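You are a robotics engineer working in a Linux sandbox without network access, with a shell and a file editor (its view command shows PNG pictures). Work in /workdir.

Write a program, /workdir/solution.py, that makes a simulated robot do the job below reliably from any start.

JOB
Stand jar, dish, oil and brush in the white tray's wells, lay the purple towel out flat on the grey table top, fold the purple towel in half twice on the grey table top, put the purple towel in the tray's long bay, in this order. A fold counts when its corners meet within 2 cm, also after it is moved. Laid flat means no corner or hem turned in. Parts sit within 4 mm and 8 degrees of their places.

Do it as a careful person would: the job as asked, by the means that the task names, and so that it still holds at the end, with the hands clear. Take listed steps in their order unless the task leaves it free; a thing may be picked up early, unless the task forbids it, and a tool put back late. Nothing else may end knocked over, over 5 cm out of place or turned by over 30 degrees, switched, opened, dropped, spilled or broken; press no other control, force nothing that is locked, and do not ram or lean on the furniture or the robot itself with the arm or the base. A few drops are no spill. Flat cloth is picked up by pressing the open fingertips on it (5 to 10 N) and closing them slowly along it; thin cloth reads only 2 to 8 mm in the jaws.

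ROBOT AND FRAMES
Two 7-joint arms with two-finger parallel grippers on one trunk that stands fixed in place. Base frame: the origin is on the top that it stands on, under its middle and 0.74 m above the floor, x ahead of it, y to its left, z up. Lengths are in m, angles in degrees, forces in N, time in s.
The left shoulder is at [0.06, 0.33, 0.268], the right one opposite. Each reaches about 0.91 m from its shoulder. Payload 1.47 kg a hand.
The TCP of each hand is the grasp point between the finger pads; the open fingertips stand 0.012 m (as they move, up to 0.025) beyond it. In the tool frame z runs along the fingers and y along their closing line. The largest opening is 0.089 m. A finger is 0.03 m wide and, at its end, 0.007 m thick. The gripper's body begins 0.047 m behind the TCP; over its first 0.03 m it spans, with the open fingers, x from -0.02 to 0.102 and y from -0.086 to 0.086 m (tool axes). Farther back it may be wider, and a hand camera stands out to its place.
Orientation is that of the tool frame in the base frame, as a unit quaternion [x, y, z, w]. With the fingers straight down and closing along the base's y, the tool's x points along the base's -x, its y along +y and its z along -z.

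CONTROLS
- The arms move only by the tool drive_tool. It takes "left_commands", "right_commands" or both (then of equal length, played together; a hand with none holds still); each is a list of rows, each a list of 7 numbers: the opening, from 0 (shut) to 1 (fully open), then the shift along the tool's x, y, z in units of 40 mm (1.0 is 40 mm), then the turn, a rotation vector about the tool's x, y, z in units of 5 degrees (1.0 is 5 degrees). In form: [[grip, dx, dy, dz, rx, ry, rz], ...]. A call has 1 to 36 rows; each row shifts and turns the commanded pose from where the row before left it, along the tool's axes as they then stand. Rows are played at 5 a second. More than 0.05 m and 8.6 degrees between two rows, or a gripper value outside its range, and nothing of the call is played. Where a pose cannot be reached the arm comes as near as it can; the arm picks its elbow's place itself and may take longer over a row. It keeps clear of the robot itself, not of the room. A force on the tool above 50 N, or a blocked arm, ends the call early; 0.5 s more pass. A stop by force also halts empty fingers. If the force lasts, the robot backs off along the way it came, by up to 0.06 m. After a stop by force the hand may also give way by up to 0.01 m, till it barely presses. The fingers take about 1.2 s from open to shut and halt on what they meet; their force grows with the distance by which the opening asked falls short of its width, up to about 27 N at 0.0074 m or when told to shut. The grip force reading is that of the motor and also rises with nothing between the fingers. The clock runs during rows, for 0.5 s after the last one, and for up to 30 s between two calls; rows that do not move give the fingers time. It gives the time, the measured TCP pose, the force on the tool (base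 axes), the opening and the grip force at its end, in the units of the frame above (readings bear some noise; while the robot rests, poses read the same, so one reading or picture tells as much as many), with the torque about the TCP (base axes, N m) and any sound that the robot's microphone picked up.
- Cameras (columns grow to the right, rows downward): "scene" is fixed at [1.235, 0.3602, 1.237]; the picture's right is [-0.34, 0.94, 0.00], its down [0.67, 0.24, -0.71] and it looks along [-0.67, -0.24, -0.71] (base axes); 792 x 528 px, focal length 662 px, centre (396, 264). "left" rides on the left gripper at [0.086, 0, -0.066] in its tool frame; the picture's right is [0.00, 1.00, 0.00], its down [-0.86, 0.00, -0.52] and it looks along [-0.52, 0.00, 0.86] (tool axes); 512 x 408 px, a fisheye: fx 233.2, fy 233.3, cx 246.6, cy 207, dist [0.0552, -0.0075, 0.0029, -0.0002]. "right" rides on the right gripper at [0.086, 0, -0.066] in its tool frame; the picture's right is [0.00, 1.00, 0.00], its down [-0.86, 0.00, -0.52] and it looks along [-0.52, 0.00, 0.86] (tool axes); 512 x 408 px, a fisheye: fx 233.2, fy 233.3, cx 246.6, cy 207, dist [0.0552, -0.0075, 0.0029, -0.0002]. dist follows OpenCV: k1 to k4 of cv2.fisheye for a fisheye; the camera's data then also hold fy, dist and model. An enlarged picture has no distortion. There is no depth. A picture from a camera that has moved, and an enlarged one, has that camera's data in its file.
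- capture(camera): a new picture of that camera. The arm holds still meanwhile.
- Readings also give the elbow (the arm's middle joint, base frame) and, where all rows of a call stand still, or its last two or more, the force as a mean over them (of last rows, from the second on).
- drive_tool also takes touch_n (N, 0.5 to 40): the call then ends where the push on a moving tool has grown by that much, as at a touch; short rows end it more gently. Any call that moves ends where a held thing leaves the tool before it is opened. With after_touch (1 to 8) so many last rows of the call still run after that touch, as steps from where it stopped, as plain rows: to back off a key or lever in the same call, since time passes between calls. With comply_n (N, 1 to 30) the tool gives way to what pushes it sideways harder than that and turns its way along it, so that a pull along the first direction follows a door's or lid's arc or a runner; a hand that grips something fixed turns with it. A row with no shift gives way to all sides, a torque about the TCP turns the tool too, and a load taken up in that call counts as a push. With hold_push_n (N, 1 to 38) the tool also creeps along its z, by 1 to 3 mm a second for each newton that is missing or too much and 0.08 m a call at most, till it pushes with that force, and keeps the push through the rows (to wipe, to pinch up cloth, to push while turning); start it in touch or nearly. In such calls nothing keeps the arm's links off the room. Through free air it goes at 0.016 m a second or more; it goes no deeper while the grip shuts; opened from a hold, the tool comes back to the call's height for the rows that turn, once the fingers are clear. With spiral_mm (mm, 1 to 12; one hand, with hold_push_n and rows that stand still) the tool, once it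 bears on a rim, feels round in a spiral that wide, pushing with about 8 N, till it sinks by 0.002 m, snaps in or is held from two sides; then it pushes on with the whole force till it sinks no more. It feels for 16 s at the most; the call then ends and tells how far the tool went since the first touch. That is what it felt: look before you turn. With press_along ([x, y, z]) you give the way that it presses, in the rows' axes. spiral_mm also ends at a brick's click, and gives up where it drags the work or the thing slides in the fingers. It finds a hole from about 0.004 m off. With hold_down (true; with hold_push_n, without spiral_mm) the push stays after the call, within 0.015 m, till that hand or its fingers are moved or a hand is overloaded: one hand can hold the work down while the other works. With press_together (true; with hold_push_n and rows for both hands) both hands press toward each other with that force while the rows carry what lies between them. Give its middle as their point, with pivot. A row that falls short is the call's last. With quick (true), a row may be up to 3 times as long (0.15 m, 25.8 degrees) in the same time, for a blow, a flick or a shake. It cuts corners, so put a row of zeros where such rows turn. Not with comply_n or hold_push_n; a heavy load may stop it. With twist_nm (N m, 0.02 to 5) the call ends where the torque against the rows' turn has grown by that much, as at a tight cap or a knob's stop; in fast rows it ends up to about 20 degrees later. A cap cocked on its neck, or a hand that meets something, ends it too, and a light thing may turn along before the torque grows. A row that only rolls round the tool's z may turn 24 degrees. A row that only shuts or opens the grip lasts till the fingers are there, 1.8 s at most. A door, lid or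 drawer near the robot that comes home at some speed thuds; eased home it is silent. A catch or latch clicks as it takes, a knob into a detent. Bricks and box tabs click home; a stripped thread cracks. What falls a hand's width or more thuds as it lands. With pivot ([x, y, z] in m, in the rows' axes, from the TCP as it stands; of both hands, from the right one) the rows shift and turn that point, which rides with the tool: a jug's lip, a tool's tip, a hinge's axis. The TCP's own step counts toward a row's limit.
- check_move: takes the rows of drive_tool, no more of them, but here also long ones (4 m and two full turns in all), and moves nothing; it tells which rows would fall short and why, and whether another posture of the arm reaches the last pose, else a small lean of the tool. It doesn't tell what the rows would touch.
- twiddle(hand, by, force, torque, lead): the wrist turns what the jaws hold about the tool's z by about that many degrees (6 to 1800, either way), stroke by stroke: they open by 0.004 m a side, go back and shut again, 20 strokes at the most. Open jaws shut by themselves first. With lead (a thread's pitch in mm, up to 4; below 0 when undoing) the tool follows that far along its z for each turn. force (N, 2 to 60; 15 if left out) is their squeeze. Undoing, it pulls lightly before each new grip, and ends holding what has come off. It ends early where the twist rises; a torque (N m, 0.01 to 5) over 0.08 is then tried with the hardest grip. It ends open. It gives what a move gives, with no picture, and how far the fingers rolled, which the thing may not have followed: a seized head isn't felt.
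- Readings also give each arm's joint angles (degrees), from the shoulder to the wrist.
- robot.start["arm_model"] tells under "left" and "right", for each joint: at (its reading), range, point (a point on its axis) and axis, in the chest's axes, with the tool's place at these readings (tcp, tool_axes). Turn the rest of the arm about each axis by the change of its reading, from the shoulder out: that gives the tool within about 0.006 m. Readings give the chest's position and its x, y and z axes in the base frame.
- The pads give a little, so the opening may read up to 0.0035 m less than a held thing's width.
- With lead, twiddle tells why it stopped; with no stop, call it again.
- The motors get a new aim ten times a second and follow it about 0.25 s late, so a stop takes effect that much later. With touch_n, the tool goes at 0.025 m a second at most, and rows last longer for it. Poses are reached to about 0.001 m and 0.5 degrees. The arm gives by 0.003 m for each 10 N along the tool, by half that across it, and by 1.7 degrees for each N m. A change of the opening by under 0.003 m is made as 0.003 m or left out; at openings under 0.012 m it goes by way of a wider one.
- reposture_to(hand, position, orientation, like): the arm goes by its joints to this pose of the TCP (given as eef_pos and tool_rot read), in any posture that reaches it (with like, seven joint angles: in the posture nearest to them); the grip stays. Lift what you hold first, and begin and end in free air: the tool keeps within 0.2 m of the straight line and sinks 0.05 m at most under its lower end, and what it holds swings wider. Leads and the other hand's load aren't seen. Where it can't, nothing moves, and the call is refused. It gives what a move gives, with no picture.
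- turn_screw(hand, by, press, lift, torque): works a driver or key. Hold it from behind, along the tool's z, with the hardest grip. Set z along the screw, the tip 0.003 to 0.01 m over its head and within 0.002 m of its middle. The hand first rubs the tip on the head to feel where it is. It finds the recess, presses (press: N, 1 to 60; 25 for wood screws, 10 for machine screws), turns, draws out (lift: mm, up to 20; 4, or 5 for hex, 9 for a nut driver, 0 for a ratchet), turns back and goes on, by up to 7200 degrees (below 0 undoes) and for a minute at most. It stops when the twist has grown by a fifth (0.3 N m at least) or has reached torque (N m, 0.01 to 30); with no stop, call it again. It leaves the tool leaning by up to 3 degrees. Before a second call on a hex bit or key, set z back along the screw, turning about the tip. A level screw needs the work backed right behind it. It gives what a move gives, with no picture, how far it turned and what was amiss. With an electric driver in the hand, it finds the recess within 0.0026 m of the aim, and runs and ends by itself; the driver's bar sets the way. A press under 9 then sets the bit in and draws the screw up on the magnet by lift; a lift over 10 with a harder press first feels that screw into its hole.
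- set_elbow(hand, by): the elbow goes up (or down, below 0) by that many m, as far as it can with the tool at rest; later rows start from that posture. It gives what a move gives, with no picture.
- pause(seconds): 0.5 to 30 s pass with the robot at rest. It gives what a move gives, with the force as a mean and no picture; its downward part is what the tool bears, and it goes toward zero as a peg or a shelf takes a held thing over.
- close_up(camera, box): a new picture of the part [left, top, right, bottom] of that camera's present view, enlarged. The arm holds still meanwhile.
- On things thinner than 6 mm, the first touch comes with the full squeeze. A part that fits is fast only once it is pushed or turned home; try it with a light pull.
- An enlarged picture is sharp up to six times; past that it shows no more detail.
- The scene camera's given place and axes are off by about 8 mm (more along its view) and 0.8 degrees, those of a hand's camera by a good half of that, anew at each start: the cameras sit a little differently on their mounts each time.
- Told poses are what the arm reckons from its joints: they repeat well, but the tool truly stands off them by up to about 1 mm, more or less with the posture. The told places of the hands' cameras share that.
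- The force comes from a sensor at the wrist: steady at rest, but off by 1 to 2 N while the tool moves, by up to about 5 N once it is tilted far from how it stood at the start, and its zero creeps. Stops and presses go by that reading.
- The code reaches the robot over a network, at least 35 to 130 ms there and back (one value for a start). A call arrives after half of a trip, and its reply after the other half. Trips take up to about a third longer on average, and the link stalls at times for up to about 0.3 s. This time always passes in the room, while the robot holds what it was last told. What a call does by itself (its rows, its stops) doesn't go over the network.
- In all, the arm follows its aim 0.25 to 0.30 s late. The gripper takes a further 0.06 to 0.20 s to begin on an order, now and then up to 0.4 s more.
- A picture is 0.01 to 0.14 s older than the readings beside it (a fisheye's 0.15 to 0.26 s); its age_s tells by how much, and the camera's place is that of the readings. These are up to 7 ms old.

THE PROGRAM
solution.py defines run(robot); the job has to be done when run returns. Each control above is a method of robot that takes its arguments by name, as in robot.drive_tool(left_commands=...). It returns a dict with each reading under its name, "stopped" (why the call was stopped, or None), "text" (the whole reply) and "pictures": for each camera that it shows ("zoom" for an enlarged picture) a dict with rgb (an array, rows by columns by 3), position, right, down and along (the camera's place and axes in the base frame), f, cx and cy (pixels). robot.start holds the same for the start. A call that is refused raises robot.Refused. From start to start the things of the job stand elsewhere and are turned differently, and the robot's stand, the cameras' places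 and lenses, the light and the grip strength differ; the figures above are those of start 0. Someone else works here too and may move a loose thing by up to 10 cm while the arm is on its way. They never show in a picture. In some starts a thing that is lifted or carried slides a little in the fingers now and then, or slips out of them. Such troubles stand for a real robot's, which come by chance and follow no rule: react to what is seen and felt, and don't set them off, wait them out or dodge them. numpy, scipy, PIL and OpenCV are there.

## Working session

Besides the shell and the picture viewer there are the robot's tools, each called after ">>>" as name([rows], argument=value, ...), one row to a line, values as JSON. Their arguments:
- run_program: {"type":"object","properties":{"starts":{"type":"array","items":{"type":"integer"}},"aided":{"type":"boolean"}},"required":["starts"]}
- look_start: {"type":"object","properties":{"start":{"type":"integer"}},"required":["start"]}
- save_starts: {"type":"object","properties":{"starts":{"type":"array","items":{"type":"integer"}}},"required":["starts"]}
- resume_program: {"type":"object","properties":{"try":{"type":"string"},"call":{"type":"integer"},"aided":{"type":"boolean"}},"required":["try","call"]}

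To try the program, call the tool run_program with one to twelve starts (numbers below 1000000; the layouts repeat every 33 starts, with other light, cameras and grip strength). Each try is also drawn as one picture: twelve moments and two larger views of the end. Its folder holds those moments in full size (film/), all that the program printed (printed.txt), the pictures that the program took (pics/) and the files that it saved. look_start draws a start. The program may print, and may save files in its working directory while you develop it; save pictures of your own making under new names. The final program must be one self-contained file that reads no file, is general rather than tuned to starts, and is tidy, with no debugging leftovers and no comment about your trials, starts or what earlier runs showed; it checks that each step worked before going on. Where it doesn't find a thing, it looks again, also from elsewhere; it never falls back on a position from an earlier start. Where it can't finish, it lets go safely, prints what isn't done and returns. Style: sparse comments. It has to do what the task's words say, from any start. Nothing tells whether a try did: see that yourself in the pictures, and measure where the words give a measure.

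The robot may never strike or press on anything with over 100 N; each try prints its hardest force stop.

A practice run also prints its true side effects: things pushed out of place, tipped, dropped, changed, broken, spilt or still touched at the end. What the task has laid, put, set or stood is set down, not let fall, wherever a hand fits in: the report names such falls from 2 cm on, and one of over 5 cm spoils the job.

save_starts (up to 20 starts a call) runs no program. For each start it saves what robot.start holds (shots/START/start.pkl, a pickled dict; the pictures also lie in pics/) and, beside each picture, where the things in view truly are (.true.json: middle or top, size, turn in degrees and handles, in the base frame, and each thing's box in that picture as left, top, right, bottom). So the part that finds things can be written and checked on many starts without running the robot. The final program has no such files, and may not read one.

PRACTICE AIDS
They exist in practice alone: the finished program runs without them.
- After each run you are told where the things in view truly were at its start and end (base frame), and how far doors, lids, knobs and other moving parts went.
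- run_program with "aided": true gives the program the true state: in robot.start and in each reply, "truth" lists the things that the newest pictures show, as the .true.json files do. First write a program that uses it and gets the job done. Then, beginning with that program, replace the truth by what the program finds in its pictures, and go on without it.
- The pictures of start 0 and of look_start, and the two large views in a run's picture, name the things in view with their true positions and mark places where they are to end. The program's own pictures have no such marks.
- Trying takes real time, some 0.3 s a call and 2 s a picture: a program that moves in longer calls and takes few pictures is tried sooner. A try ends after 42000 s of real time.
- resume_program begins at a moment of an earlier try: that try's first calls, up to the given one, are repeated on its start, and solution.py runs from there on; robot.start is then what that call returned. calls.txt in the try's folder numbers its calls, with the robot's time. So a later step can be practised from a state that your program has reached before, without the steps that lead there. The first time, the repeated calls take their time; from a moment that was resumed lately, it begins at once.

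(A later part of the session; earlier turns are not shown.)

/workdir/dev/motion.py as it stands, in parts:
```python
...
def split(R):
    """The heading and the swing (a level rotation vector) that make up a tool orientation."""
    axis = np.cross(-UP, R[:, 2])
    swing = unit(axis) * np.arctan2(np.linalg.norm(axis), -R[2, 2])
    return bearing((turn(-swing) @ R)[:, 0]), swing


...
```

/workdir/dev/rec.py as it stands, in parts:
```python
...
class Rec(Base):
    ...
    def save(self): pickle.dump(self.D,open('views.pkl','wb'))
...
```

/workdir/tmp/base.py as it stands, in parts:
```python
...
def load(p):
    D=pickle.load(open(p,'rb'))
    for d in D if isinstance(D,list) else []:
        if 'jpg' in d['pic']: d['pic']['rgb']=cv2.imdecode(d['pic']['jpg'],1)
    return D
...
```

View /workdir/runs/065_start1010/film.png

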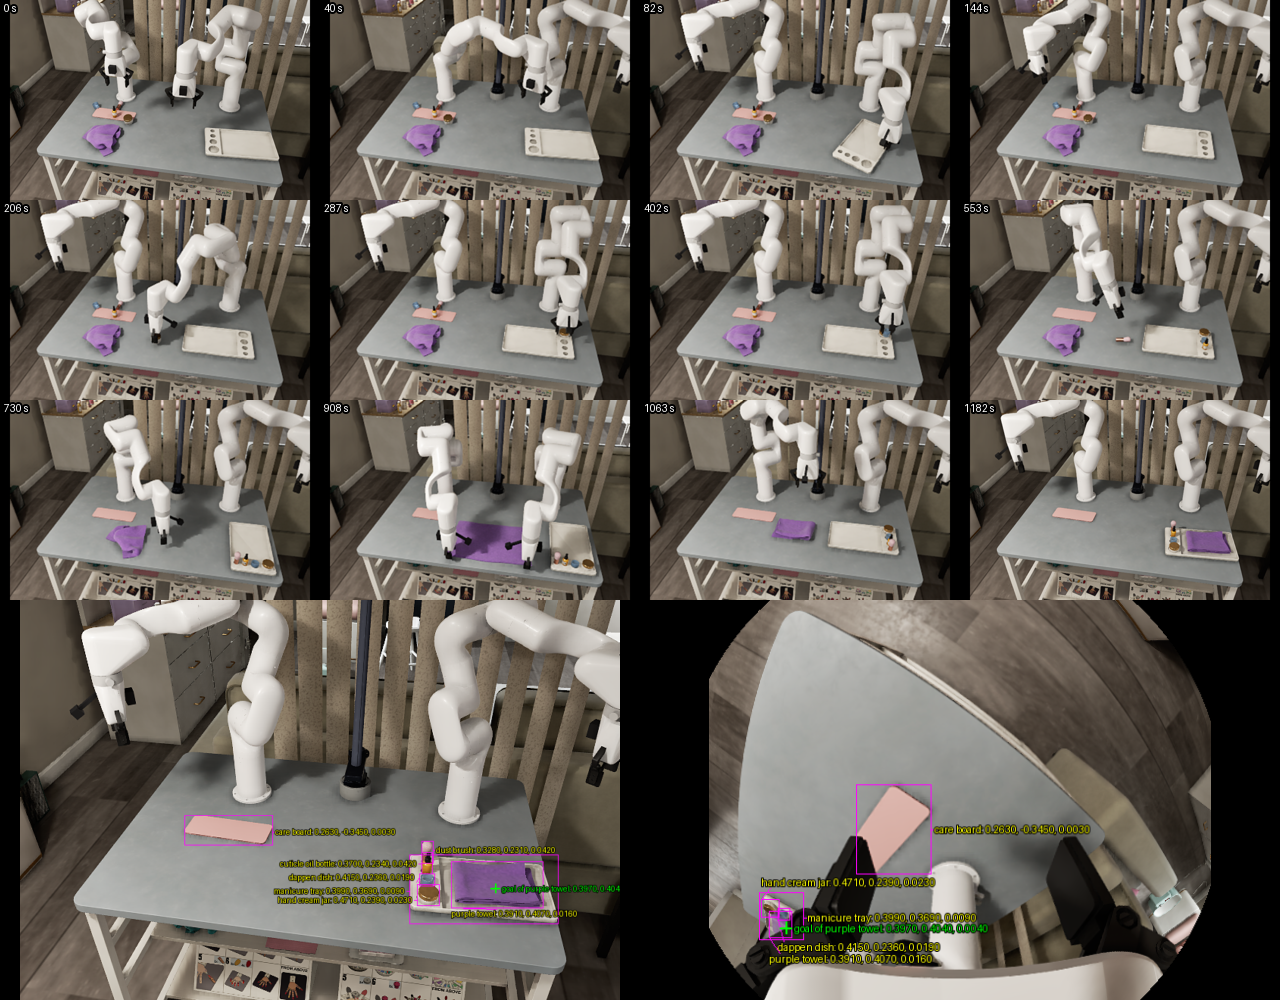

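```bash
cd /workdir && python3 - <<'E'
import glob,re,itertools
ab={'reposture_to':'R','drive_tool':'.','capture':'C','close_up':'Z','set_elbow':'E'}
for d in sorted(glob.glob('runs/065_*')):
    L=[l.split() for l in open(d+'/calls.txt')]
    s=''.join(ab.get(l[3],'?') for l in L)
    print(d[-4:], 'seat attempts',s.count('E'))
    s2=re.sub(r'\.{4,}',lambda m:'[%d]'%len(m.group()),s)
    s2=s2.replace('R.Z','z').replace('R.C','c').replace('R..Z','y').replace('R..C','k')
    print('   ',s2)
E
```

```text
1003 seat attempts 4
    RcccccRccccRcR[7]kRzzzz[12]Rzzz[10]E.C[5]yz.Rz[12]Rzzz[10]E.C[5]yz.Rz[12]z[12]yzzz[12]Rzzz[10]E.C[5]yzzzz[10]E.C[5]yz.cR[8]kRkczzR[5]kccczzR[5]kczzRR[6]ccR[12]R.kczz.RyzR.R[10]R.kczzR[6]R[7]R.kczzcczzRkR[8]kRcczzRR[10]kcczzcR[7]kcczzzz.R
1005 seat attempts 4
    RcccccRccccRcR[7]kRzzzz[12]Rzzz[10]E.C[5]yz.Rz[12]Rzzz[10]E.C[5]yz.Rz[12]Rzzz[10]E.C[5]yz.Rz[12]Rzzz[10]E.C[5]yz.cR[8]kRkczzR[5]kczzRR[6]ccR[12]R.kczz.RyzR.R[10]R.kczzR[6]R[7]R.kczzcczzRkR[8]kRcczzRR[10]kcczzcR[7]kcczzzz.R
1007 seat attempts 4
    RcccccRccccRcR[8]kRzzzz[12]Rzzz[13]yzzzz.z[10]E.C[5]yz.Rz[12]Rzzz[10]E.C[5]yz.Rz[12]Rzzz[10]E.C[5]yz.Rz[12]Rzzz[10]E.C[5]yz.cR[8]kRkczzR[5]kczzRR[6]ccR[12]R.kczz.RyzR.R[10]R.kczzR[6]R[7]R.kczzcczzRkR[8]kRcczzRR[10]kcczzcR[8]kcczzzz.R
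1010 seat attempts 4
    RcccccRccccRcR[9]kR[7]kRzzzz[12]Rzzz[13]RyzzRyzz[10]E.C[5]yz.Rz[7]yzzz[12]Rzzz[10]E.C[5]yz.Rz[12]Rzzz[10]E.C[5]yz.Rz[12]yzzz[12]Rzzz[10]E.C[5]yz.cR[8]kRkczzR[5]kcccR[5]kczzRR[6]ccR[12]R.kcR..R[5]R.kczz.RyzR.R[10]R.kczzR[6]R[7]R.kczzcczzRkR[8]kRcczzRR[10]kcczzcR[9]kcczzzz.R
1011 seat attempts 4
    RcccccRccccRcR[9]kRzzzz[7]yzzRzzz[10]E.C[5]yz.Rz[12]Rzzz[10]E.C[5]yz.Rz[12]Rzzz[10]E.C[5]yz.Rz[12]Rzzz[10]E.C[5]yz.cR[8]kRkczzR[5]kccczzR[5]kczzRR[6]ccR[12]R.kczz.RyzR.R[10]R.kczzR[6]R[7]R.kczzcczzRkR[8]kRcczzRR[10]kcczzcR[9]kR[7]kcczzzz.R
1013 seat attempts 4
    RcccccRccccRcR[9]kRzzzz[12]Rzzz[10]E.C[5]yz.Rz[12]Rzzz[10]E.C[5]yz.Rz[12]Rzzz[10]E.C[5]yz.Rz[12]Rzzz[10]E.C[5]yz.cR[8]kRkczzR[5]kczzRR[6]ccR[12]R.kczz.RyzR.R[10]R.kczzR[6]R[7]R.kczzcczzRkR[8]kRcczzRR[10]kcczzcR[9]kR[7]kcczzzz.R
1014 seat attempts 4
    RcccccRccccRcR[9]kRzzzz[12]Rzzz[10]E.C[5]yz.Rz[7]yzzz[12]Rzzz[10]E.C[5]yz.Rz[12]yzzz[12]Rzzz[10]E.C[4]yz.Rz[12]yzzz[12]Rzzz[10]E.C[5]yz.cR[8]kRkczzR[5]kczzRR[6]ccR[12]R.kczz.RyzR.R[10]R.kczzR[6]R[7]R.kczzcczzRkR[8]kRcczzRR[10]kcczzcR[9]kcczzzz.R
1015 seat attempts 4
    RcccccRccccRcR[9]kRzzzz[12]Rzzz[10]E.C[5]yz.Rz[12]Rzzz[10]E.C[5]yz.Rz[12]Rzzz[10]E.C[5]yz.Rz[12]Rzzz[10]E.C[5]yz.cR[8]kRkczzR[5]kczzR[5]kczzRR[6]ccR[12]R.kczz.RyzR.R[10]R.kczzR[6]R[7]R.kczzcczzRkR[8]kRcczzRR[10]kcczzcR[9]kcczzzz.R
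1016 seat attempts 4
    RcccccRccccRcR[8]kRzzzz[12]Rzzz[10]E.C[5]yz.Rz[13]Rzzz[7]RyzzRyzz[10]E.C[5]yz.Rz[12]Rzzz[10]E.C[5]yz.Rz[12]Rzzz[10]E.C[5]yz.cR[8]kRkczzR[5]kczzRR[6]ccR[12]R.kczz.RyzR.R[10]R.kczzR[6]R[7]R.kczzcczzRkR[8]kRcczzRR[10]kcczzcR[8]kR[7]kcczzzz.R
1017 seat attempts 4
    RcccccRccccRcR[8]kRzzzz[9]yzzz[12]Rzzz[10]E.C[5]yz.Rz[12]Rzzz[10]E.C[5]yz.Rz[12]Rzzz[10]E.C[4]yz.Rz[12]Rzzz[10]E.C[5]yz.cR[8]kRkczzR[5]kczzRR[6]ccR[12]R.kczz.RyzR.R[10]R.kczzR[6]R[7]R.kczzcczzRkR[8]kRcczzRR[10]kcczzcR[8]kcczzzz.R
1018 seat attempts 4
    RcccccRccccRcR[9]kRzzzz[12]Rzzz[10]E.C[5]yz.Rz[12]Rzzz[10]E.C[5]yz.Rz[12]Rzzz[10]E.C[5]yz.Rz[12]yzzz[12]Rzzz[10]E.C[5]yz.cR[8]kRkczzR[5]kczzRR[6]ccR[12]R.kczz.RyzR.R[10]R.kczzR[6]R[7]R.kczzcczzRkR[8]kRcczzRR[10]kcczzcR[9]kR[7]kcczzzz.R
1019 seat attempts 4
    RcccccRccccRcR[8]kR[7]kRzzzz[11]Rzzz[10]E.C[5]yz.Rz[12]Rzzz[10]E.C[5]yz.Rz[5]yzzz[12]Rzzz[10]E.C[5]yz.Rz[12]yzzz[12]Rzzz[10]E.C[5]yz.cR[8]kR[7]kRkczzR[5]kczzRR[6]ccR[12]R.kczz.RyzR.R[10]R.kczzR[6]R[7]R.kczzcczzRkR[8]kR[7]kRcczzRR[10]kcczzcR[8]kcczzzz.R
```

```bash
cd /workdir && ls runs/065_start1010/pics | tail -12; python3 - <<'E'
import glob
from PIL import Image, ImageDraw
ims=[]
for d in sorted(glob.glob('/workdir/runs/065_*')):
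    p=sorted(glob.glob(d+'/pics/*.png'))
    im=Image.open(p[-3]).convert('RGB').resize((400,400))
    ImageDraw.Draw(im).text((5,5),d[-4:]+' '+p[-3].split('/')[-1],fill=(255,255,0))
    ims.append(im)
W=Image.new('RGB',(1600,1200))
for i,im in enumerate(ims): W.paste(im,((i%4)*400,(i//4)*400))
W.save('/workdir/tmp/end065.png')
E
```

```text
699_left.json
699_left.png
702_left.json
702_left.png
705_zoom.json
705_zoom.png
708_zoom.json
708_zoom.png
711_zoom.json
711_zoom.png
714_zoom.json
714_zoom.png
```

View /workdir/tmp/end065.png

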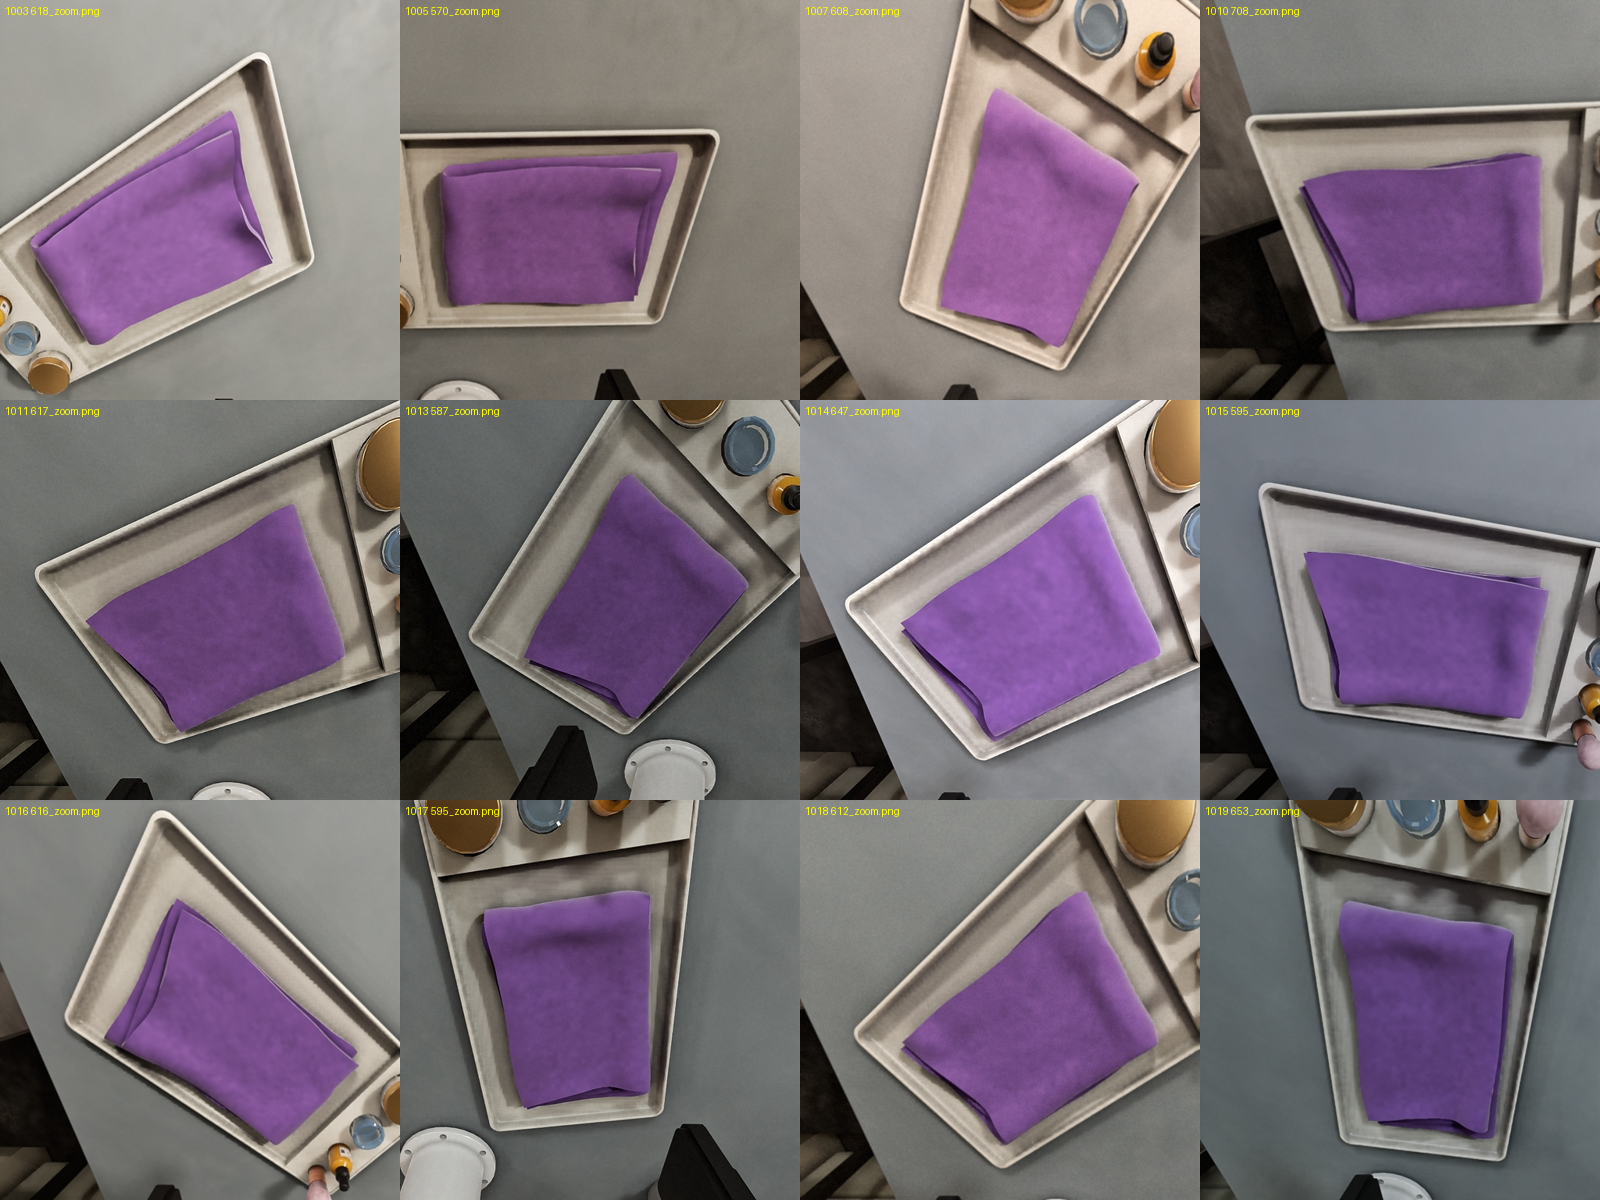

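```bash
cd /workdir && cat tmp/s.py; python3 tmp/s.py 064 | cut -c1-260 | head -80; cat dev/b.sh; cat dev/e32.py dev/v.py | head -120
```

```text
import sys,glob,re
for d in sorted(glob.glob('/workdir/runs/%s*'%sys.argv[1])):
    o=d.split('start')[-1]+':'
    for l in open(d+'/log.txt').read().split('\n'):
        t=l.split(' ')[0]; n=(re.findall(r'\[(\d+) \d+s',l) or [''])[0]
        if 'left the tool' in l: o+=' LOST'+n
        elif 'it sank' in l or 'spiral' in l: o+=' SPIRAL'+n
        elif l.startswith(('!!','Refused')) or 'Error' in t or 'Failed' in t: o+=' |'+l[:130]
        elif l.startswith((' laid',' unravel',' square',' slide')): o+=' '+l.split()[0]
        elif re.match(' (pinch|shut|hover).*False',l): o+=' no'+l.split()[0]+n
        elif ' 1-0 ' in l and t in('ONCE','S0','HOME'):
            g=[eval(x) for x in re.findall(r'\[[-0-9, ]+\]',l)]
            o+=' |%s'%t[:2]+''.join(' %d,%d'%tuple(x[:2]) for x in g[1:(3 if t=='ONCE' else 4)])+(' S'+l.split('SPREAD ')[-1] if 'SPREAD' in l else '')
    print(o)
0: slide laid laid |ON -4,-9 -4,-2 |S0 -5,-9 -4,-3 -6,13 S16 |HO -3,-7 -4,-2 -11,14 S17
10: slide laid |ON 0,-13 4,-6 |S0 2,-4 3,-6 0,-2 S7 |HO 4,-8 4,-2 -1,6 S10
12: slide slide laid |ON -2,-9 0,-6 |S0 0,-8 0,-5 -3,-1 S9
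14: slide slide laid |ON 2,-11 4,-8 |S0 4,-3 3,-8 2,-3 S9 |HO 6,-11 3,-7 0,4 S13
16: noshut114 slide LOST336 laid |ON -1,-12 3,-8 |S0 0,-3 2,-7 1,-1 S7
19: noshut136 slide slide laid |ON -6,-14 -2,-9 |S0 -2,-4 -3,-10 -3,0 S10 |HO 0,-6 -1,-7 -4,6 S13
22: slide laid |ON -1,-8 1,-6 |S0 -3,-12 1,-6 1,4 S12
3: LOST234 slide laid |ON -3,-11 -5,-7 |S0 2,-6 -5,-6 -5,1 S8 |HO 6,-11 -3,-5 -8,8 S13
30: slide laid |ON -3,-15 5,-9 |S0 -2,-1 4,-10 0,-4 S11 |HO 0,-6 4,-8 -2,2 S12
31: slide laid |ON 5,-6 -3,1 |S0 11,-16 -4,1 -5,13 S19 |HO 10,-10 -3,0 -7,10 S14
8: slide laid |ON -3,-12 5,-9 |S0 2,-5 3,-8 0,0 S9 |HO 3,-7 3,-6 -1,4 S11
9: noshut85 slide slide laid laid |ON -5,-11 1,-8 |S0 -3,-4 2,-9 4,-5 S9 |HO -2,-7 3,-8 3,-2 S9
#!/bin/bash
cd /workdir/dev; ./mk.sh dev/motion.py dev/cam.py dev/tray.py dev/colours.py dev/things.py dev/grips.py dev/towel.py dev/job1.py dev/job2.py dev/job3.py dev/job4.py "$@"
class Dev(Rec):
    def attempt(self,step,tries):
        def logged():
            try: return step()
            except (Failed,self.robot.Refused) as e: log('!! failed',self.now(),step.__name__,e,'@',[f.name for f in traceback.extract_tb(e.__traceback__)][1:]); raise
        return super().attempt(step if step==self.withdraw else logged,tries)
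    def fold_once(self,s): log('FLAT',self.now()); self.ang=bearing(s.frame()[1]); super().fold_once(s)
    def fold_again(self,s): self.gaps('ONCE'); super().fold_again(s)
    def stow(self,s): self.gaps('S0'); super().stow(s)
    def slide(self,s,d,a): log(' slide',mm(d),'%.0f'%a); super().slide(s,d,a)
    def square_up(self,*a): log(' square up'); super().square_up(*a)
    def unravel(self,*a): log(' unravel'); super().unravel(*a)
    def check_towel(self):
        try: super().check_towel()
        finally: self.gaps('STOWED' if abs(self.tray[2])<12 else 'HOME')
def run(robot):
    A=Dev(robot); A.limit=LIMIT
    try:
        for step in (A.get_bearings,A.stand_things,A.fold_towel,A.stow_towel,A.tidy_up,A.withdraw):
            if step==A.stand_things:
                vary(A,int(A.tray[0]*1e6))
                if not ITEMS: continue
            t=A.attempt(step,3 if ITEMS or step!=A.tidy_up else 1)
            if t: print('NOT DONE',t[:40]); break
    except Exception:
        log(traceback.format_exc()); print('EXC',traceback.format_exc()[-100:])
    finally: A.save()
ITEMS=True; LIMIT=2500
def vary(A,k): pass
```

```bash
cd /workdir && cat dev/base.py dev/rec.py | head -150; tail -25 runs/064_start3/printed.txt | cut -c1-300
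```

```text
Base=Job
import pickle, traceback, time
T0=time.time()
np.set_printoptions(precision=4, suppress=True, linewidth=250)
LOG=open('log.txt','w')
def log(*a): print(*a,file=LOG,flush=True)
TN={'jar':'hand cream jar','dish':'dappen dish','oil':'cuticle oil bottle','brush':'dust brush'}
def mm(x): return np.round(np.asarray(x)*1000).astype(int).tolist()
class Rec(Base):
    D=[]; tag=''; T={}; n=0; limit=1e9; ang=0
    def force(self,h): return np.array(self.state[h+'_wrist_force'])
    def now(self): return '[%d %.0fs %.0fm]'%(self.n,self.state['time'],(time.time()-T0)/60)
    def call(self,name,**a):
        if self.state['time']>self.limit: raise RuntimeError('time limit')
        try: o=super().call(name,**a)
        except self.robot.Refused as e:
            log('!! refused',self.now(),name,e); raise
        finally: Rec.n+=1
        if (o.get('stopped') and 'changed by as much' not in o['stopped']) or 'leant' in o['text'] or 'short' in o['text']: log('!!',self.now(),name,(o.get('stopped') or '')[:110],[l for l in o['text'].split('\n') if 'leant' in l or 'short' in l])
        if name=='drive_tool' and a.get('touch_n')==3.5: log(' taut',bool(o['stopped']),'%.3f'%np.linalg.norm(self.pos('left')-self.pos('right')),np.round(self.force('left'),1),np.round(self.force('right'),1))
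        if name in('capture','close_up'):
            for t in o.get('truth') or []: self.T[t['name']]=t
            pic=dict(list(o['pictures'].values())[0]); pic['jpg']=cv2.imencode('.jpg',pic.pop('rgb'),[1,96,cv2.IMWRITE_JPEG_SAMPLING_FACTOR,0x111111])[1]
            self.D.append(dict(tag=self.tag,n=self.n,cam=a['camera'],pic=pic,truth=o.get('truth'),state={k:v for k,v in self.state.items() if k not in('truth','text','arm_model')},fix=self.fix.get(a['camera']),tray=self.tray))
        return o
    def tagged(self,tag,f,*a,**k):
        old,self.tag=self.tag,tag
        try: return f(*a,**k)
        finally: self.tag=old
    def err(self,th):
        t=self.T.get(TN[th.name])
        return '%s e%s tilt %.0f/%s'%(th.name,mm(th.middle-t['centre']),np.degrees(np.arccos(th.axis[2])),t['tilt']) if t and th.foot is not None else th.name+' %s'%(th.foot is not None and mm(th.middle))
    def calibrate(self,h):
        super().calibrate(h); log('calibrated',self.now(),h,repr(self.fix[h]))
    def move_tray(self,goal,*a,**k):
        r=self.tagged('tray',super().move_tray,goal,*a,**k); log('tray',self.now(),self.tray,'from',r); return r
    def survey(self,hand,xy):
        self.tagged('items',super().survey,hand,xy)
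        log('survey',self.now(),xy[:2],*['| '+self.err(t)+' %.2f'%t.match(t.views,t.foot[None],t.axis[None])[0] for t in self.loose() if t.views])
    def still_there(self,hand,th):
        ok=self.tagged('hover',super().still_there,hand,th)
        log(' hover',ok,self.err(th),bool(th.views) and '%.2f'%th.match(th.views[-1:],th.foot[None],th.axis[None])[0]); return ok
    def shut_on(self,g):
        ok=super().shut_on(g); hd=split(g.R)[0]
        if g.score or not ok: log(' shut',self.now(),g.hand,g.thing.name,ok,'w %.1f'%(self.width(g.hand)*1000),'sc %.0f hd %.0f lean %.0f pitch %.0f'%(g.score,hd,np.degrees(np.arcsin(g.R[:2,2]@way(hd))),np.degrees(np.arctan2(g.axis[0],-g.axis[2]))),'dz %.1f'%((self.pos(g.hand)-g.p)[2]*1000))
        return ok
    def carry(self,g,p,R):
        ok=super().carry(g,p,R)
        if g.score or not ok: log(' carried',ok,mm(p),'hd %.0f'%split(R)[0],'miss',mm(self.pos(g.hand)-p),'j',np.round(self.state[g.hand+'_joint angles']))
        return ok
    def check_wells(self):
        self.tagged('wells',super().check_wells); log('wells',self.now(),self.tray,'empty',self.empty_wells,*['| '+self.err(t) for n,t in self.room.things.items() if n not in self.empty_wells][-1:])
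    def put_back(self,g): log('!! put back'); super().put_back(g)
    def tt(self):
        t=self.T.get('purple towel')
        if not t: return ''
        C=np.array(t['own_corners']); return 'TRUE %s top %d open %.2f spread %.0f'%(mm(C),t['top_z']*1000,t['lies_open'],1000*np.linalg.norm(C[:,None,:2]-C[None,:,:2],axis=-1).max())
    def outline(self,*a,**k):
        s=self.tagged('towel',super().outline,*a,**k); self.D[-1]['z']=s.z
        if s.cover>0.03:
            T=self.T.get('purple towel'); C=np.array(T['own_corners']) if T else np.full((4,3),9.)
            def lab(c):
                e=np.linalg.norm(C[:,:2]-c.p,axis=1); k=e.argmin(); return '%s%.1f'%('[%d e%d]'%(k,e[k]*1000) if e[k]<0.015 else 'x',c.flaw)
            log('outline',self.now(),'' if s.whole else 'PART','cover %.2f'%s.cover,'size',mm(s.frame()[3]),'sides',mm(s.sides()),'dent',mm(s.dent()),*[lab(c) for c in s.corners()[:5]],'|',self.tt())
        return s
    def pinch(self,P,*a,**k):
        ok=super().pinch(P,*a,**k); log(' pinch',self.now(),ok,*['%s %s hd %.0f w %.1f/%.0f dz %.0f'%(h,mm(p.edge),p.heading,self.width(h)*1000,self.state[h+'_gripper_force'],(self.pos(h)-p.pose(0)[0])[2]*1000) for h,p in P.items()]); return ok
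    def move_cloth(self,P,s):
        ok=super().move_cloth(P,s); log(' moved cloth',self.now(),ok,*['%s w %.1f/%.0f miss %s'%(h,self.width(h)*1000,self.state[h+'_gripper_force'],mm(self.pos(h)-P[h][-1][0])) for h in P]); return ok
    def sharpen(self,h,c,sh):
        r=self.tagged('corner',super().sharpen,h,c,sh); T=self.T.get('purple towel')
        if T: log(' sharp',h,mm(r),'was',mm(c-r),'true',*[mm(q-at(r,0)) for q in np.array(T['own_corners']) if np.linalg.norm(q[:2]-r)<0.04])
        return r
    def lay(self,*a):
        r=super().lay(*a); log(' laid %.3f'%r); return r
    def scene(self,box=(130,230,470,490)): self.tagged('scene',self.call,'close_up',camera='scene',box=list(box))
    def gaps(self,tag):
        C=np.array(self.T['purple towel']['own_corners']); a=C[0]-C[3]; n=unit(np.array(self.T['purple towel']['centre'])[:2]-C[:,:2].mean(0))
        ang=self.tray[2] if tag[0] in 'SH' else self.ang; Q=turn(vec(0,0,-np.radians(ang))); C=C@Q.T
        log(tag,self.now(),'z',mm(C[:,2]),'1-0',mm(C[1]-C[0]),'2-3',mm(C[2]-C[3]),*(['c0',mm(C[0]),'c3',mm(C[3])] if tag[0]=='O' else []),*(['0-3',mm(C[0]-C[3]),'SPREAD',mm(np.linalg.norm(C[:,None,:2]-C[None,:,:2],axis=-1).max())] if tag[0]!='O' else []))
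    def mark(self,tag):
        self.tagged('mark',self.call,'close_up',camera='scene',box=[130,230,470,490]); self.gaps(tag)
    def save(self): pickle.dump(self.D,open('views.pkl','wb'))
_ta=tray_agrees
def tray_agrees(*a):
    r=_ta(*a); log(' agrees %.2f'%r); return r
```

```bash
cd /workdir && for d in runs/064_*; do echo "== $d"; grep -E "^(ONCE|S0|STOWED|HOME)" $d/log.txt | cut -c1-200; done; python3 - <<'E'
import pickle,glob,json
for f in sorted(glob.glob('/workdir/runs/064_*/views.pkl'))[:1]:
    D=pickle.load(open(f,'rb'))
    for d in D[::-1]:
        t=[t for t in d['truth'] or [] if 'towel' in t['name']]
        if t: print(json.dumps(t)); break
E
ls dev; grep -l -i "pat\b\|press\|smooth" dev/e*.py
```

```text
== runs/064_start0
ONCE [411 811s 18m] z [4, 8, 14, 3] 1-0 [-4, -9, 4] 2-3 [-4, -2, 11] c0 [308, 217, 4] c3 [307, -203, 3]
S0 [490 951s 22m] z [26, 18, 9, 3] 1-0 [-5, -9, -8] 2-3 [-4, -3, 6] 0-3 [-6, 13, 23] SPREAD 16
STOWED [518 998s 23m] z [28, 21, 13, 7] 1-0 [-4, -7, -7] 2-3 [-4, -2, 6] 0-3 [-10, 13, 21] SPREAD 16
HOME [546 1051s 25m] z [26, 21, 13, 7] 1-0 [-3, -7, -5] 2-3 [-4, -2, 6] 0-3 [-11, 14, 19] SPREAD 17
== runs/064_start10
ONCE [407 738s 16m] z [3, 9, 14, 3] 1-0 [0, -13, 6] 2-3 [4, -6, 11] c0 [306, 204, 3] c3 [302, -217, 3]
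S0 [486 874s 20m] z [26, 18, 10, 3] 1-0 [2, -4, -8] 2-3 [3, -6, 7] 0-3 [0, -2, 23] SPREAD 7
STOWED [514 917s 21m] z [33, 22, 14, 7] 1-0 [3, -7, -11] 2-3 [4, -3, 7] 0-3 [0, 5, 26] SPREAD 9
HOME [543 969s 23m] z [31, 22, 14, 7] 1-0 [4, -8, -9] 2-3 [4, -2, 7] 0-3 [-1, 6, 24] SPREAD 10
== runs/064_start12
ONCE [402 739s 17m] z [3, 18, 14, 3] 1-0 [-2, -9, 15] 2-3 [0, -6, 11] c0 [313, 234, 3] c3 [307, -186, 3]
S0 [481 875s 21m] z [26, 21, 9, 3] 1-0 [0, -8, -5] 2-3 [0, -5, 6] 0-3 [-3, -1, 23] SPREAD 9
STOWED [509 918s 22m] z [25, 24, 13, 7] 1-0 [2, -15, -1] 2-3 [0, -3, 6] 0-3 [-4, 9, 18] SPREAD 15
STOWED [536 956s 23m] z [25, 24, 13, 7] 1-0 [2, -15, -1] 2-3 [-1, -4, 6] 0-3 [-5, 9, 18] SPREAD 15
== runs/064_start14
ONCE [410 785s 17m] z [3, 9, 14, 3] 1-0 [2, -11, 6] 2-3 [4, -8, 11] c0 [306, 207, 3] c3 [302, -210, 3]
S0 [489 933s 21m] z [26, 18, 10, 3] 1-0 [4, -3, -8] 2-3 [3, -8, 7] 0-3 [2, -3, 23] SPREAD 9
STOWED [517 978s 22m] z [32, 22, 13, 7] 1-0 [6, -12, -10] 2-3 [4, -6, 6] 0-3 [1, 5, 25] SPREAD 13
HOME [545 1030s 24m] z [29, 22, 13, 7] 1-0 [6, -11, -7] 2-3 [3, -7, 6] 0-3 [0, 4, 22] SPREAD 13
== runs/064_start16
ONCE [419 781s 18m] z [3, 9, 14, 3] 1-0 [-1, -12, 6] 2-3 [3, -8, 11] c0 [308, 220, 3] c3 [306, -198, 3]
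S0 [498 924s 21m] z [26, 15, 9, 3] 1-0 [0, -3, -11] 2-3 [2, -7, 6] 0-3 [1, -1, 23] SPREAD 7
STOWED [526 968s 23m] z [31, 19, 13, 7] 1-0 [2, -8, -12] 2-3 [2, -6, 6] 0-3 [-1, 4, 24] SPREAD 10
STOWED [553 1006s 24m] z [31, 19, 13, 7] 1-0 [2, -8, -12] 2-3 [2, -6, 6] 0-3 [-1, 4, 24] SPREAD 10
== runs/064_start19
ONCE [424 808s 17m] z [3, 8, 15, 3] 1-0 [-6, -14, 5] 2-3 [-2, -9, 12] c0 [309, 211, 3] c3 [300, -207, 3]
S0 [503 949s 21m] z [25, 18, 9, 3] 1-0 [-2, -4, -7] 2-3 [-3, -10, 6] 0-3 [-3, 0, 22] SPREAD 10
STOWED [531 998s 23m] z [29, 22, 13, 7] 1-0 [-1, -6, -7] 2-3 [-1, -8, 6] 0-3 [-3, 5, 22] SPREAD 13
HOME [558 1040s 24m] z [28, 22, 13, 7] 1-0 [0, -6, -6] 2-3 [-1, -7, 6] 0-3 [-4, 6, 21] SPREAD 13
== runs/064_start22
ONCE [384 711s 16m] z [3, 18, 14, 3] 1-0 [-1, -8, 15] 2-3 [1, -6, 11] c0 [311, 230, 3] c3 [312, -189, 3]
S0 [463 850s 20m] z [24, 19, 9, 3] 1-0 [-3, -12, -5] 2-3 [1, -6, 6] 0-3 [1, 4, 21] SPREAD 12
STOWED [491 892s 22m] z [26, 21, 13, 7] 1-0 [-2, -9, -5] 2-3 [1, -2, 6] 0-3 [-5, 9, 19] SPREAD 13
STOWED [518 930s 22m] z [26, 21, 13, 7] 1-0 [-3, -9, -5] 2-3 [1, -1, 6] 0-3 [-4, 9, 19] SPREAD 12
== runs/064_start3
ONCE [443 825s 18m] z [3, 9, 15, 3] 1-0 [-3, -11, 6] 2-3 [-5, -7, 12] c0 [306, 202, 3] c3 [309, -216, 3]
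S0 [522 960s 21m] z [24, 16, 9, 3] 1-0 [2, -6, -8] 2-3 [-5, -6, 6] 0-3 [-5, 1, 21] SPREAD 8
STOWED [550 1004s 23m] z [30, 20, 13, 7] 1-0 [5, -11, -10] 2-3 [-3, -5, 6] 0-3 [-7, 6, 23] SPREAD 12
HOME [591 1080s 25m] z [28, 20, 13, 7] 1-0 [6, -11, -8] 2-3 [-3, -5, 6] 0-3 [-8, 8, 21] SPREAD 13
== runs/064_start30
ONCE [387 727s 16m] z [3, 9, 15, 3] 1-0 [-3, -15, 6] 2-3 [5, -9, 12] c0 [309, 217, 3] c3 [303, -202, 3]
S0 [466 863s 19m] z [25, 17, 9, 3] 1-0 [-2, -1, -8] 2-3 [4, -10, 6] 0-3 [0, -4, 22] SPREAD 11
STOWED [494 907s 21m] z [31, 21, 13, 7] 1-0 [0, -6, -10] 2-3 [4, -8, 6] 0-3 [-2, 3, 24] SPREAD 13
HOME [523 964s 23m] z [30, 21, 13, 7] 1-0 [0, -6, -9] 2-3 [4, -8, 6] 0-3 [-2, 2, 23] SPREAD 12
== runs/064_start31
ONCE [385 724s 17m] z [3, 9, 15, 3] 1-0 [5, -6, 6] 2-3 [-3, 1, 12] c0 [306, 206, 3] c3 [306, -215, 3]
S0 [464 859s 20m] z [27, 21, 9, 3] 1-0 [11, -16, -6] 2-3 [-4, 1, 6] 0-3 [-5, 13, 24] SPREAD 19
STOWED [492 900s 22m] z [28, 24, 13, 7] 1-0 [9, -10, -4] 2-3 [-3, 0, 6] 0-3 [-5, 10, 21] SPREAD 14
HOME [520 947s 23m] z [27, 24, 13, 7] 1-0 [10, -10, -3] 2-3 [-3, 0, 6] 0-3 [-7, 10, 20] SPREAD 14
== runs/064_start8
ONCE [385 715s 16m] z [3, 9, 14, 3] 1-0 [-3, -12, 6] 2-3 [5, -9, 11] c0 [309, 211, 3] c3 [303, -208, 3]
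S0 [464 849s 20m] z [26, 16, 10, 3] 1-0 [2, -5, -10] 2-3 [3, -8, 7] 0-3 [0, 0, 23] SPREAD 9
STOWED [492 892s 22m] z [32, 21, 14, 7] 1-0 [3, -7, -11] 2-3 [5, -6, 7] 0-3 [0, 4, 25] SPREAD 11
HOME [520 940s 23m] z [30, 21, 14, 7] 1-0 [3, -7, -9] 2-3 [3, -6, 7] 0-3 [-1, 4, 23] SPREAD 11
== runs/064_start9
ONCE [459 838s 19m] z [4, 8, 14, 3] 1-0 [-5, -11, 4] 2-3 [1, -8, 11] c0 [313, 228, 4] c3 [310, -192, 3]
S0 [538 971s 23m] z [25, 17, 9, 3] 1-0 [-3, -4, -8] 2-3 [2, -9, 6] 0-3 [4, -5, 22] SPREAD 9
STOWED [566 1013s 24m] z [29, 22, 13, 7] 1-0 [-2, -7, -7] 2-3 [2, -8, 6] 0-3 [3, -2, 22] SPREAD 9
HOME [594 1065s 25m] z [28, 22, 13, 7] 1-0 [-2, -7, -6] 2-3 [3, -8, 6] 0-3 [3, -2, 21] SPREAD 9
[{"name": "purple towel", "centre": [0.276, 0.24, 0.016], "corners": [[0.157, 0.177, 0.017], [0.363, 0.162, 0.031], [0.383, 0.291, 0.024], [0.187, 0.322, 0.021]], "top_z": 0.035, "own_corners": [[0.194, 0.318, 0.026], [0.187, 0.322, 0.021], [0.178, 0.313, 0.013], [0.179, 0.309, 0.007]], "lies_open": 0.28}]
b.sh
base.py
cam.py
colours.py
dbg.py
dbg0.py
e1.py
e10.py
e11.py
e12.py
e13.py
e14.py
e15.py
e16.py
e17.py
e18.py
e19.py
e2.py
e20.py
e21.py
e22.py
e23.py
e24.py
e25.py
e26.py
e27.py
e28.py
e29.py
e3.py
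e30.py
e31.py
e32.py
e33.py
e34.py
e4.py
e5.py
e6.py
e7.py
e8.py
e9.py
ecur.py
ex.sh
final_v1.py
grips.py
job1.py
job2.py
job3.py
job3_old52.py
job4.py
job5.py
lib0.py
mk.sh
motion.py
rec.py
states.py
things.py
towel.py
tray.py
v.py
v.sh
v2.py
dev/e13.py
dev/e15.py
dev/e16.py
dev/e24.py
dev/e27.py
```

```bash
cd /workdir && for e in e13 e15 e16 e24 e27; do echo "=== $e"; grep -n -i -B1 -A8 "pat\b\|press\|smooth" dev/$e.py | cut -c1-220 | head -40; done; ls runs | cut -d_ -f1 | uniq | tr '\n' ' '
```

```text
=== e13
1:def tipat(p,z,R): return at(p,z)-R[:,2]*0.025,R
2-def run(robot):
3-    A=Arms(robot)
4-    o=robot.capture(camera='left'); t=truth(o,'purple towel')
5-    C=np.array(t['own_corners'])[:,:2]
6-    e=unit(C[3]-C[0]); n=perp(e); n=n if n[0]<0 else -n
7-    hd={'left':bearing(-e),'right':bearing(e)}
8-    E={'left':e,'right':-e}; far={'left':C[0],'right':C[3]}; near={'left':C[1],'right':C[2]}
9-    s=0.024; D=0.030
--
15-    prof=[(0.05,0.035,-10,0.001),(0.22,0.075,0,0.002),(0.5,0.105,5,0.003),(0.75,0.075,10,0.003),(0.93,0.035,15,0.003),(1,0.014,15,0.002)]
16:    def path(h,prof): return [tipat(p0[h]+(p1[h]-p0[h])*f-E[h]*sx,z,tool(hd[h],l,back)) for f,z,l,sx in prof]
17-    A.follow({h:path(h,prof[:4]) for h in HANDS},0.1); st(A,'mid',*HANDS)
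18-    for h in HANDS: robot.close_up(camera=h,box=[146,160,346,360])
19-    zoomto(A,vec(0.45,-0.2,0.0),0.45)
20-    A.follow({h:path(h,prof[4:]) for h in HANDS},0.1); st(A,'end',*HANDS)
21-    gaps(zoomto(A,vec(0.40,-0.2,0.0),0.45))
22-    A.fingers({h:0.022 for h in HANDS},steps=2,rest=2)
23-    A.follow({h:[(A.pos(h)-A.rot(h)[:,2]*0.04,A.rot(h)),(A.pos(h)-A.rot(h)[:,2]*0.04+UP*0.08,tool(hd[h]))] for h in HANDS},0.1)
24-    gaps(zoomto(A,vec(0.40,-0.2,0.0),0.4))
=== e15
5-    p=b+e*0.035
6:    A.follow({h:[tipat(p-n*0.06,0.06,R)+(0.0,),tipat(p-n*0.055,0.024,R),tipat(p-n*0.01,0.020,R)]},0.06); st(A,'stroke',h)
7-    gaps(zoomto(A,vec(0.37,-0.05,0.0),0.2))
8-    A.go(h,A.pos(h)+UP*0.09)
9-    gaps(zoomto(A,vec(0.37,-0.05,0.0),0.2))
10-    p=b+e*0.075
11:    A.follow({h:[tipat(p-n*0.07,0.06,R)+(0.0,),tipat(p-n*0.07,0.022,R),tipat(p-n*0.01,0.020,R)]},0.06); st(A,'stroke',h)
12-    A.go(h,A.pos(h)+UP*0.09)
13-    gaps(zoomto(A,vec(0.37,-0.05,0.0),0.2))
14-    p=b+e*0.045
15:    A.follow({h:[tipat(p-n*0.04,0.06,R)+(0.0,),tipat(p-n*0.04,0.022,R)]},0.1)
16:    A.go(h,A.pos(h)-UP*0.02,touch_n=5); st(A,'press',h)
17-    A.go(h,A.pos(h)+UP*0.09)
18-    gaps(zoomto(A,vec(0.37,-0.05,0.0),0.2))
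19-    topview(A,h,(0.38,-0.03),0.1,90)
=== e16
11-    zoomto(A,at(c+n*0.06,0.02),0.3)
12:    A.follow({h:[tipat(c+n*0.04,0.06,tool(hd,20,bearing(n))),tipat(c+n*0.09,0.16,tool(hd,10,bearing(n))),tipat(c+n*0.11,0.24,tool(hd))]},0.1); st(A,'up',h)
13-    gaps(zoomto(A,at(c+n*0.1,0.12),0.35))
14-    u=-vec(np.sin(np.radians(-98)),-np.cos(np.radians(-98))); bay=vec(0.276,0.243)
15-    hd2=bearing(perp(-u))
16:    def T(s,z,l): return tipat(bay+u*s,z,tool(hd2,l,bearing(-u)))
17-    A.follow({h:[T(-0.07,0.24,0)]},0.15); st(A,'over',h)
18-    gaps(zoomto(A,at(bay,0.1),0.4))
19-    A.follow({h:[T(-0.07,0.195,0),T(-0.03,0.165,5),T(0.03,0.10,12),T(0.065,0.04,15),T(0.068,0.018,15)]},0.08); st(A,'laid',h)
20-    gaps(zoomto(A,at(bay,0.03),0.4))
21-    release(A,[h],0.04)
22-    t=zoomto(A,at(bay,0.03),0.35); gaps(t); print(t)
=== e24
13-            if s.cover>0.6: return
14:            A.fold_again(s); A.hands_off(); s=A.see_towel(0.014); A.gaps('TWICE'); A.pat(s); A.shot('right'); A.gaps('PAT')
15-            if s.cover>0.3: return
16-            A.move_tray(vec(max(s.middle[0],0.38),0.28,0))
17-            s=A.see_towel(0.014); A.stow(s); A.hands_off(); s=A.see_towel(0.018); A.gaps('STOWED')
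18-    except Exception:
19-        log(traceback.format_exc()); print('EXC',traceback.format_exc()[-100:])
20-    finally: A.save()
=== e27
9-    rep('touch')
10:    A.fingers({h:p.opening for h,p in pinches.items()},rest=4,hold_push_n=V['push']); rep('press')
11-    level={h:(A.pos(h)-P.pose(P.opening,0)[0])[2] for h,P in pinches.items()}
12-    shares = list(np.linspace(1, 0, V['n']+1)[1:]) + [0, 0]
13-    A.follow({h: [(*p.pose(p.opening * f, level[h]), p.opening * f) for f in shares] for h, p in pinches.items()}, hold_push_n=V['push']); rep('shut')
14-    peek(A,'pinched',A.pos('right'))
15-    return A.holds(pinches)
16-def run(robot):
17-    A,r=resumed(robot); A.pinch=lambda P,push=8: pinch(A,P); Pinch.KINDS.update(V.get('kinds',{}))
18-    try:
003 004 005 006 007 008 009 010 011 012 013 014 015 016 017 018 019 020 021 022 023 024 025 026 027 028 029 030 031 032 033 034 035 036 037 038 039 040 041 042 043 044 045 046 047 048 049 050 051 052 053 054 055 056 057 058 059 060 061 062 063 064 065 
```

```bash
cd /workdir && python3 - <<'E'
import glob
from PIL import Image, ImageDraw
ims=[]
for s in (1003,1005,1016,1019):
    d='/workdir/runs/065_start%d'%s
    p=sorted(glob.glob(d+'/pics/*.png'))
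    for k in (-4,-3):
        im=Image.open(p[k]).convert('RGB')
        print(im.size)
        im=im.resize((480,480))
        ImageDraw.Draw(im).text((5,5),d[-4:]+' '+p[k].split('/')[-1],fill=(255,255,0))
        ims.append(im)
W=Image.new('RGB',(1920,960))
for i,im in enumerate(ims): W.paste(im,((i//2)*480,(i%2)*480))
W.resize((1440,720)).save('/workdir/tmp/end065b.png')
E
grep -l -i "PAT" runs/*/log.txt runs/*/printed.txt | head -20
```

```text
(512, 512)
(512, 512)
(512, 512)
(512, 512)
(512, 512)
(512, 512)
(512, 512)
(512, 512)
runs/040_start0/log.txt
runs/040_start11/log.txt
runs/040_start3/log.txt
runs/040_start7/log.txt
runs/041_start0/log.txt
runs/044_start0/log.txt
runs/049_start2/log.txt
runs/054_start0/log.txt
runs/054_start10/log.txt
runs/054_start16/log.txt
runs/054_start2/log.txt
runs/054_start24/log.txt
runs/054_start26/log.txt
runs/054_start27/log.txt
runs/054_start30/log.txt
runs/055_start0/log.txt
runs/056_start0/log.txt
runs/056_start10/log.txt
runs/056_start16/log.txt
runs/056_start2/log.txt
```

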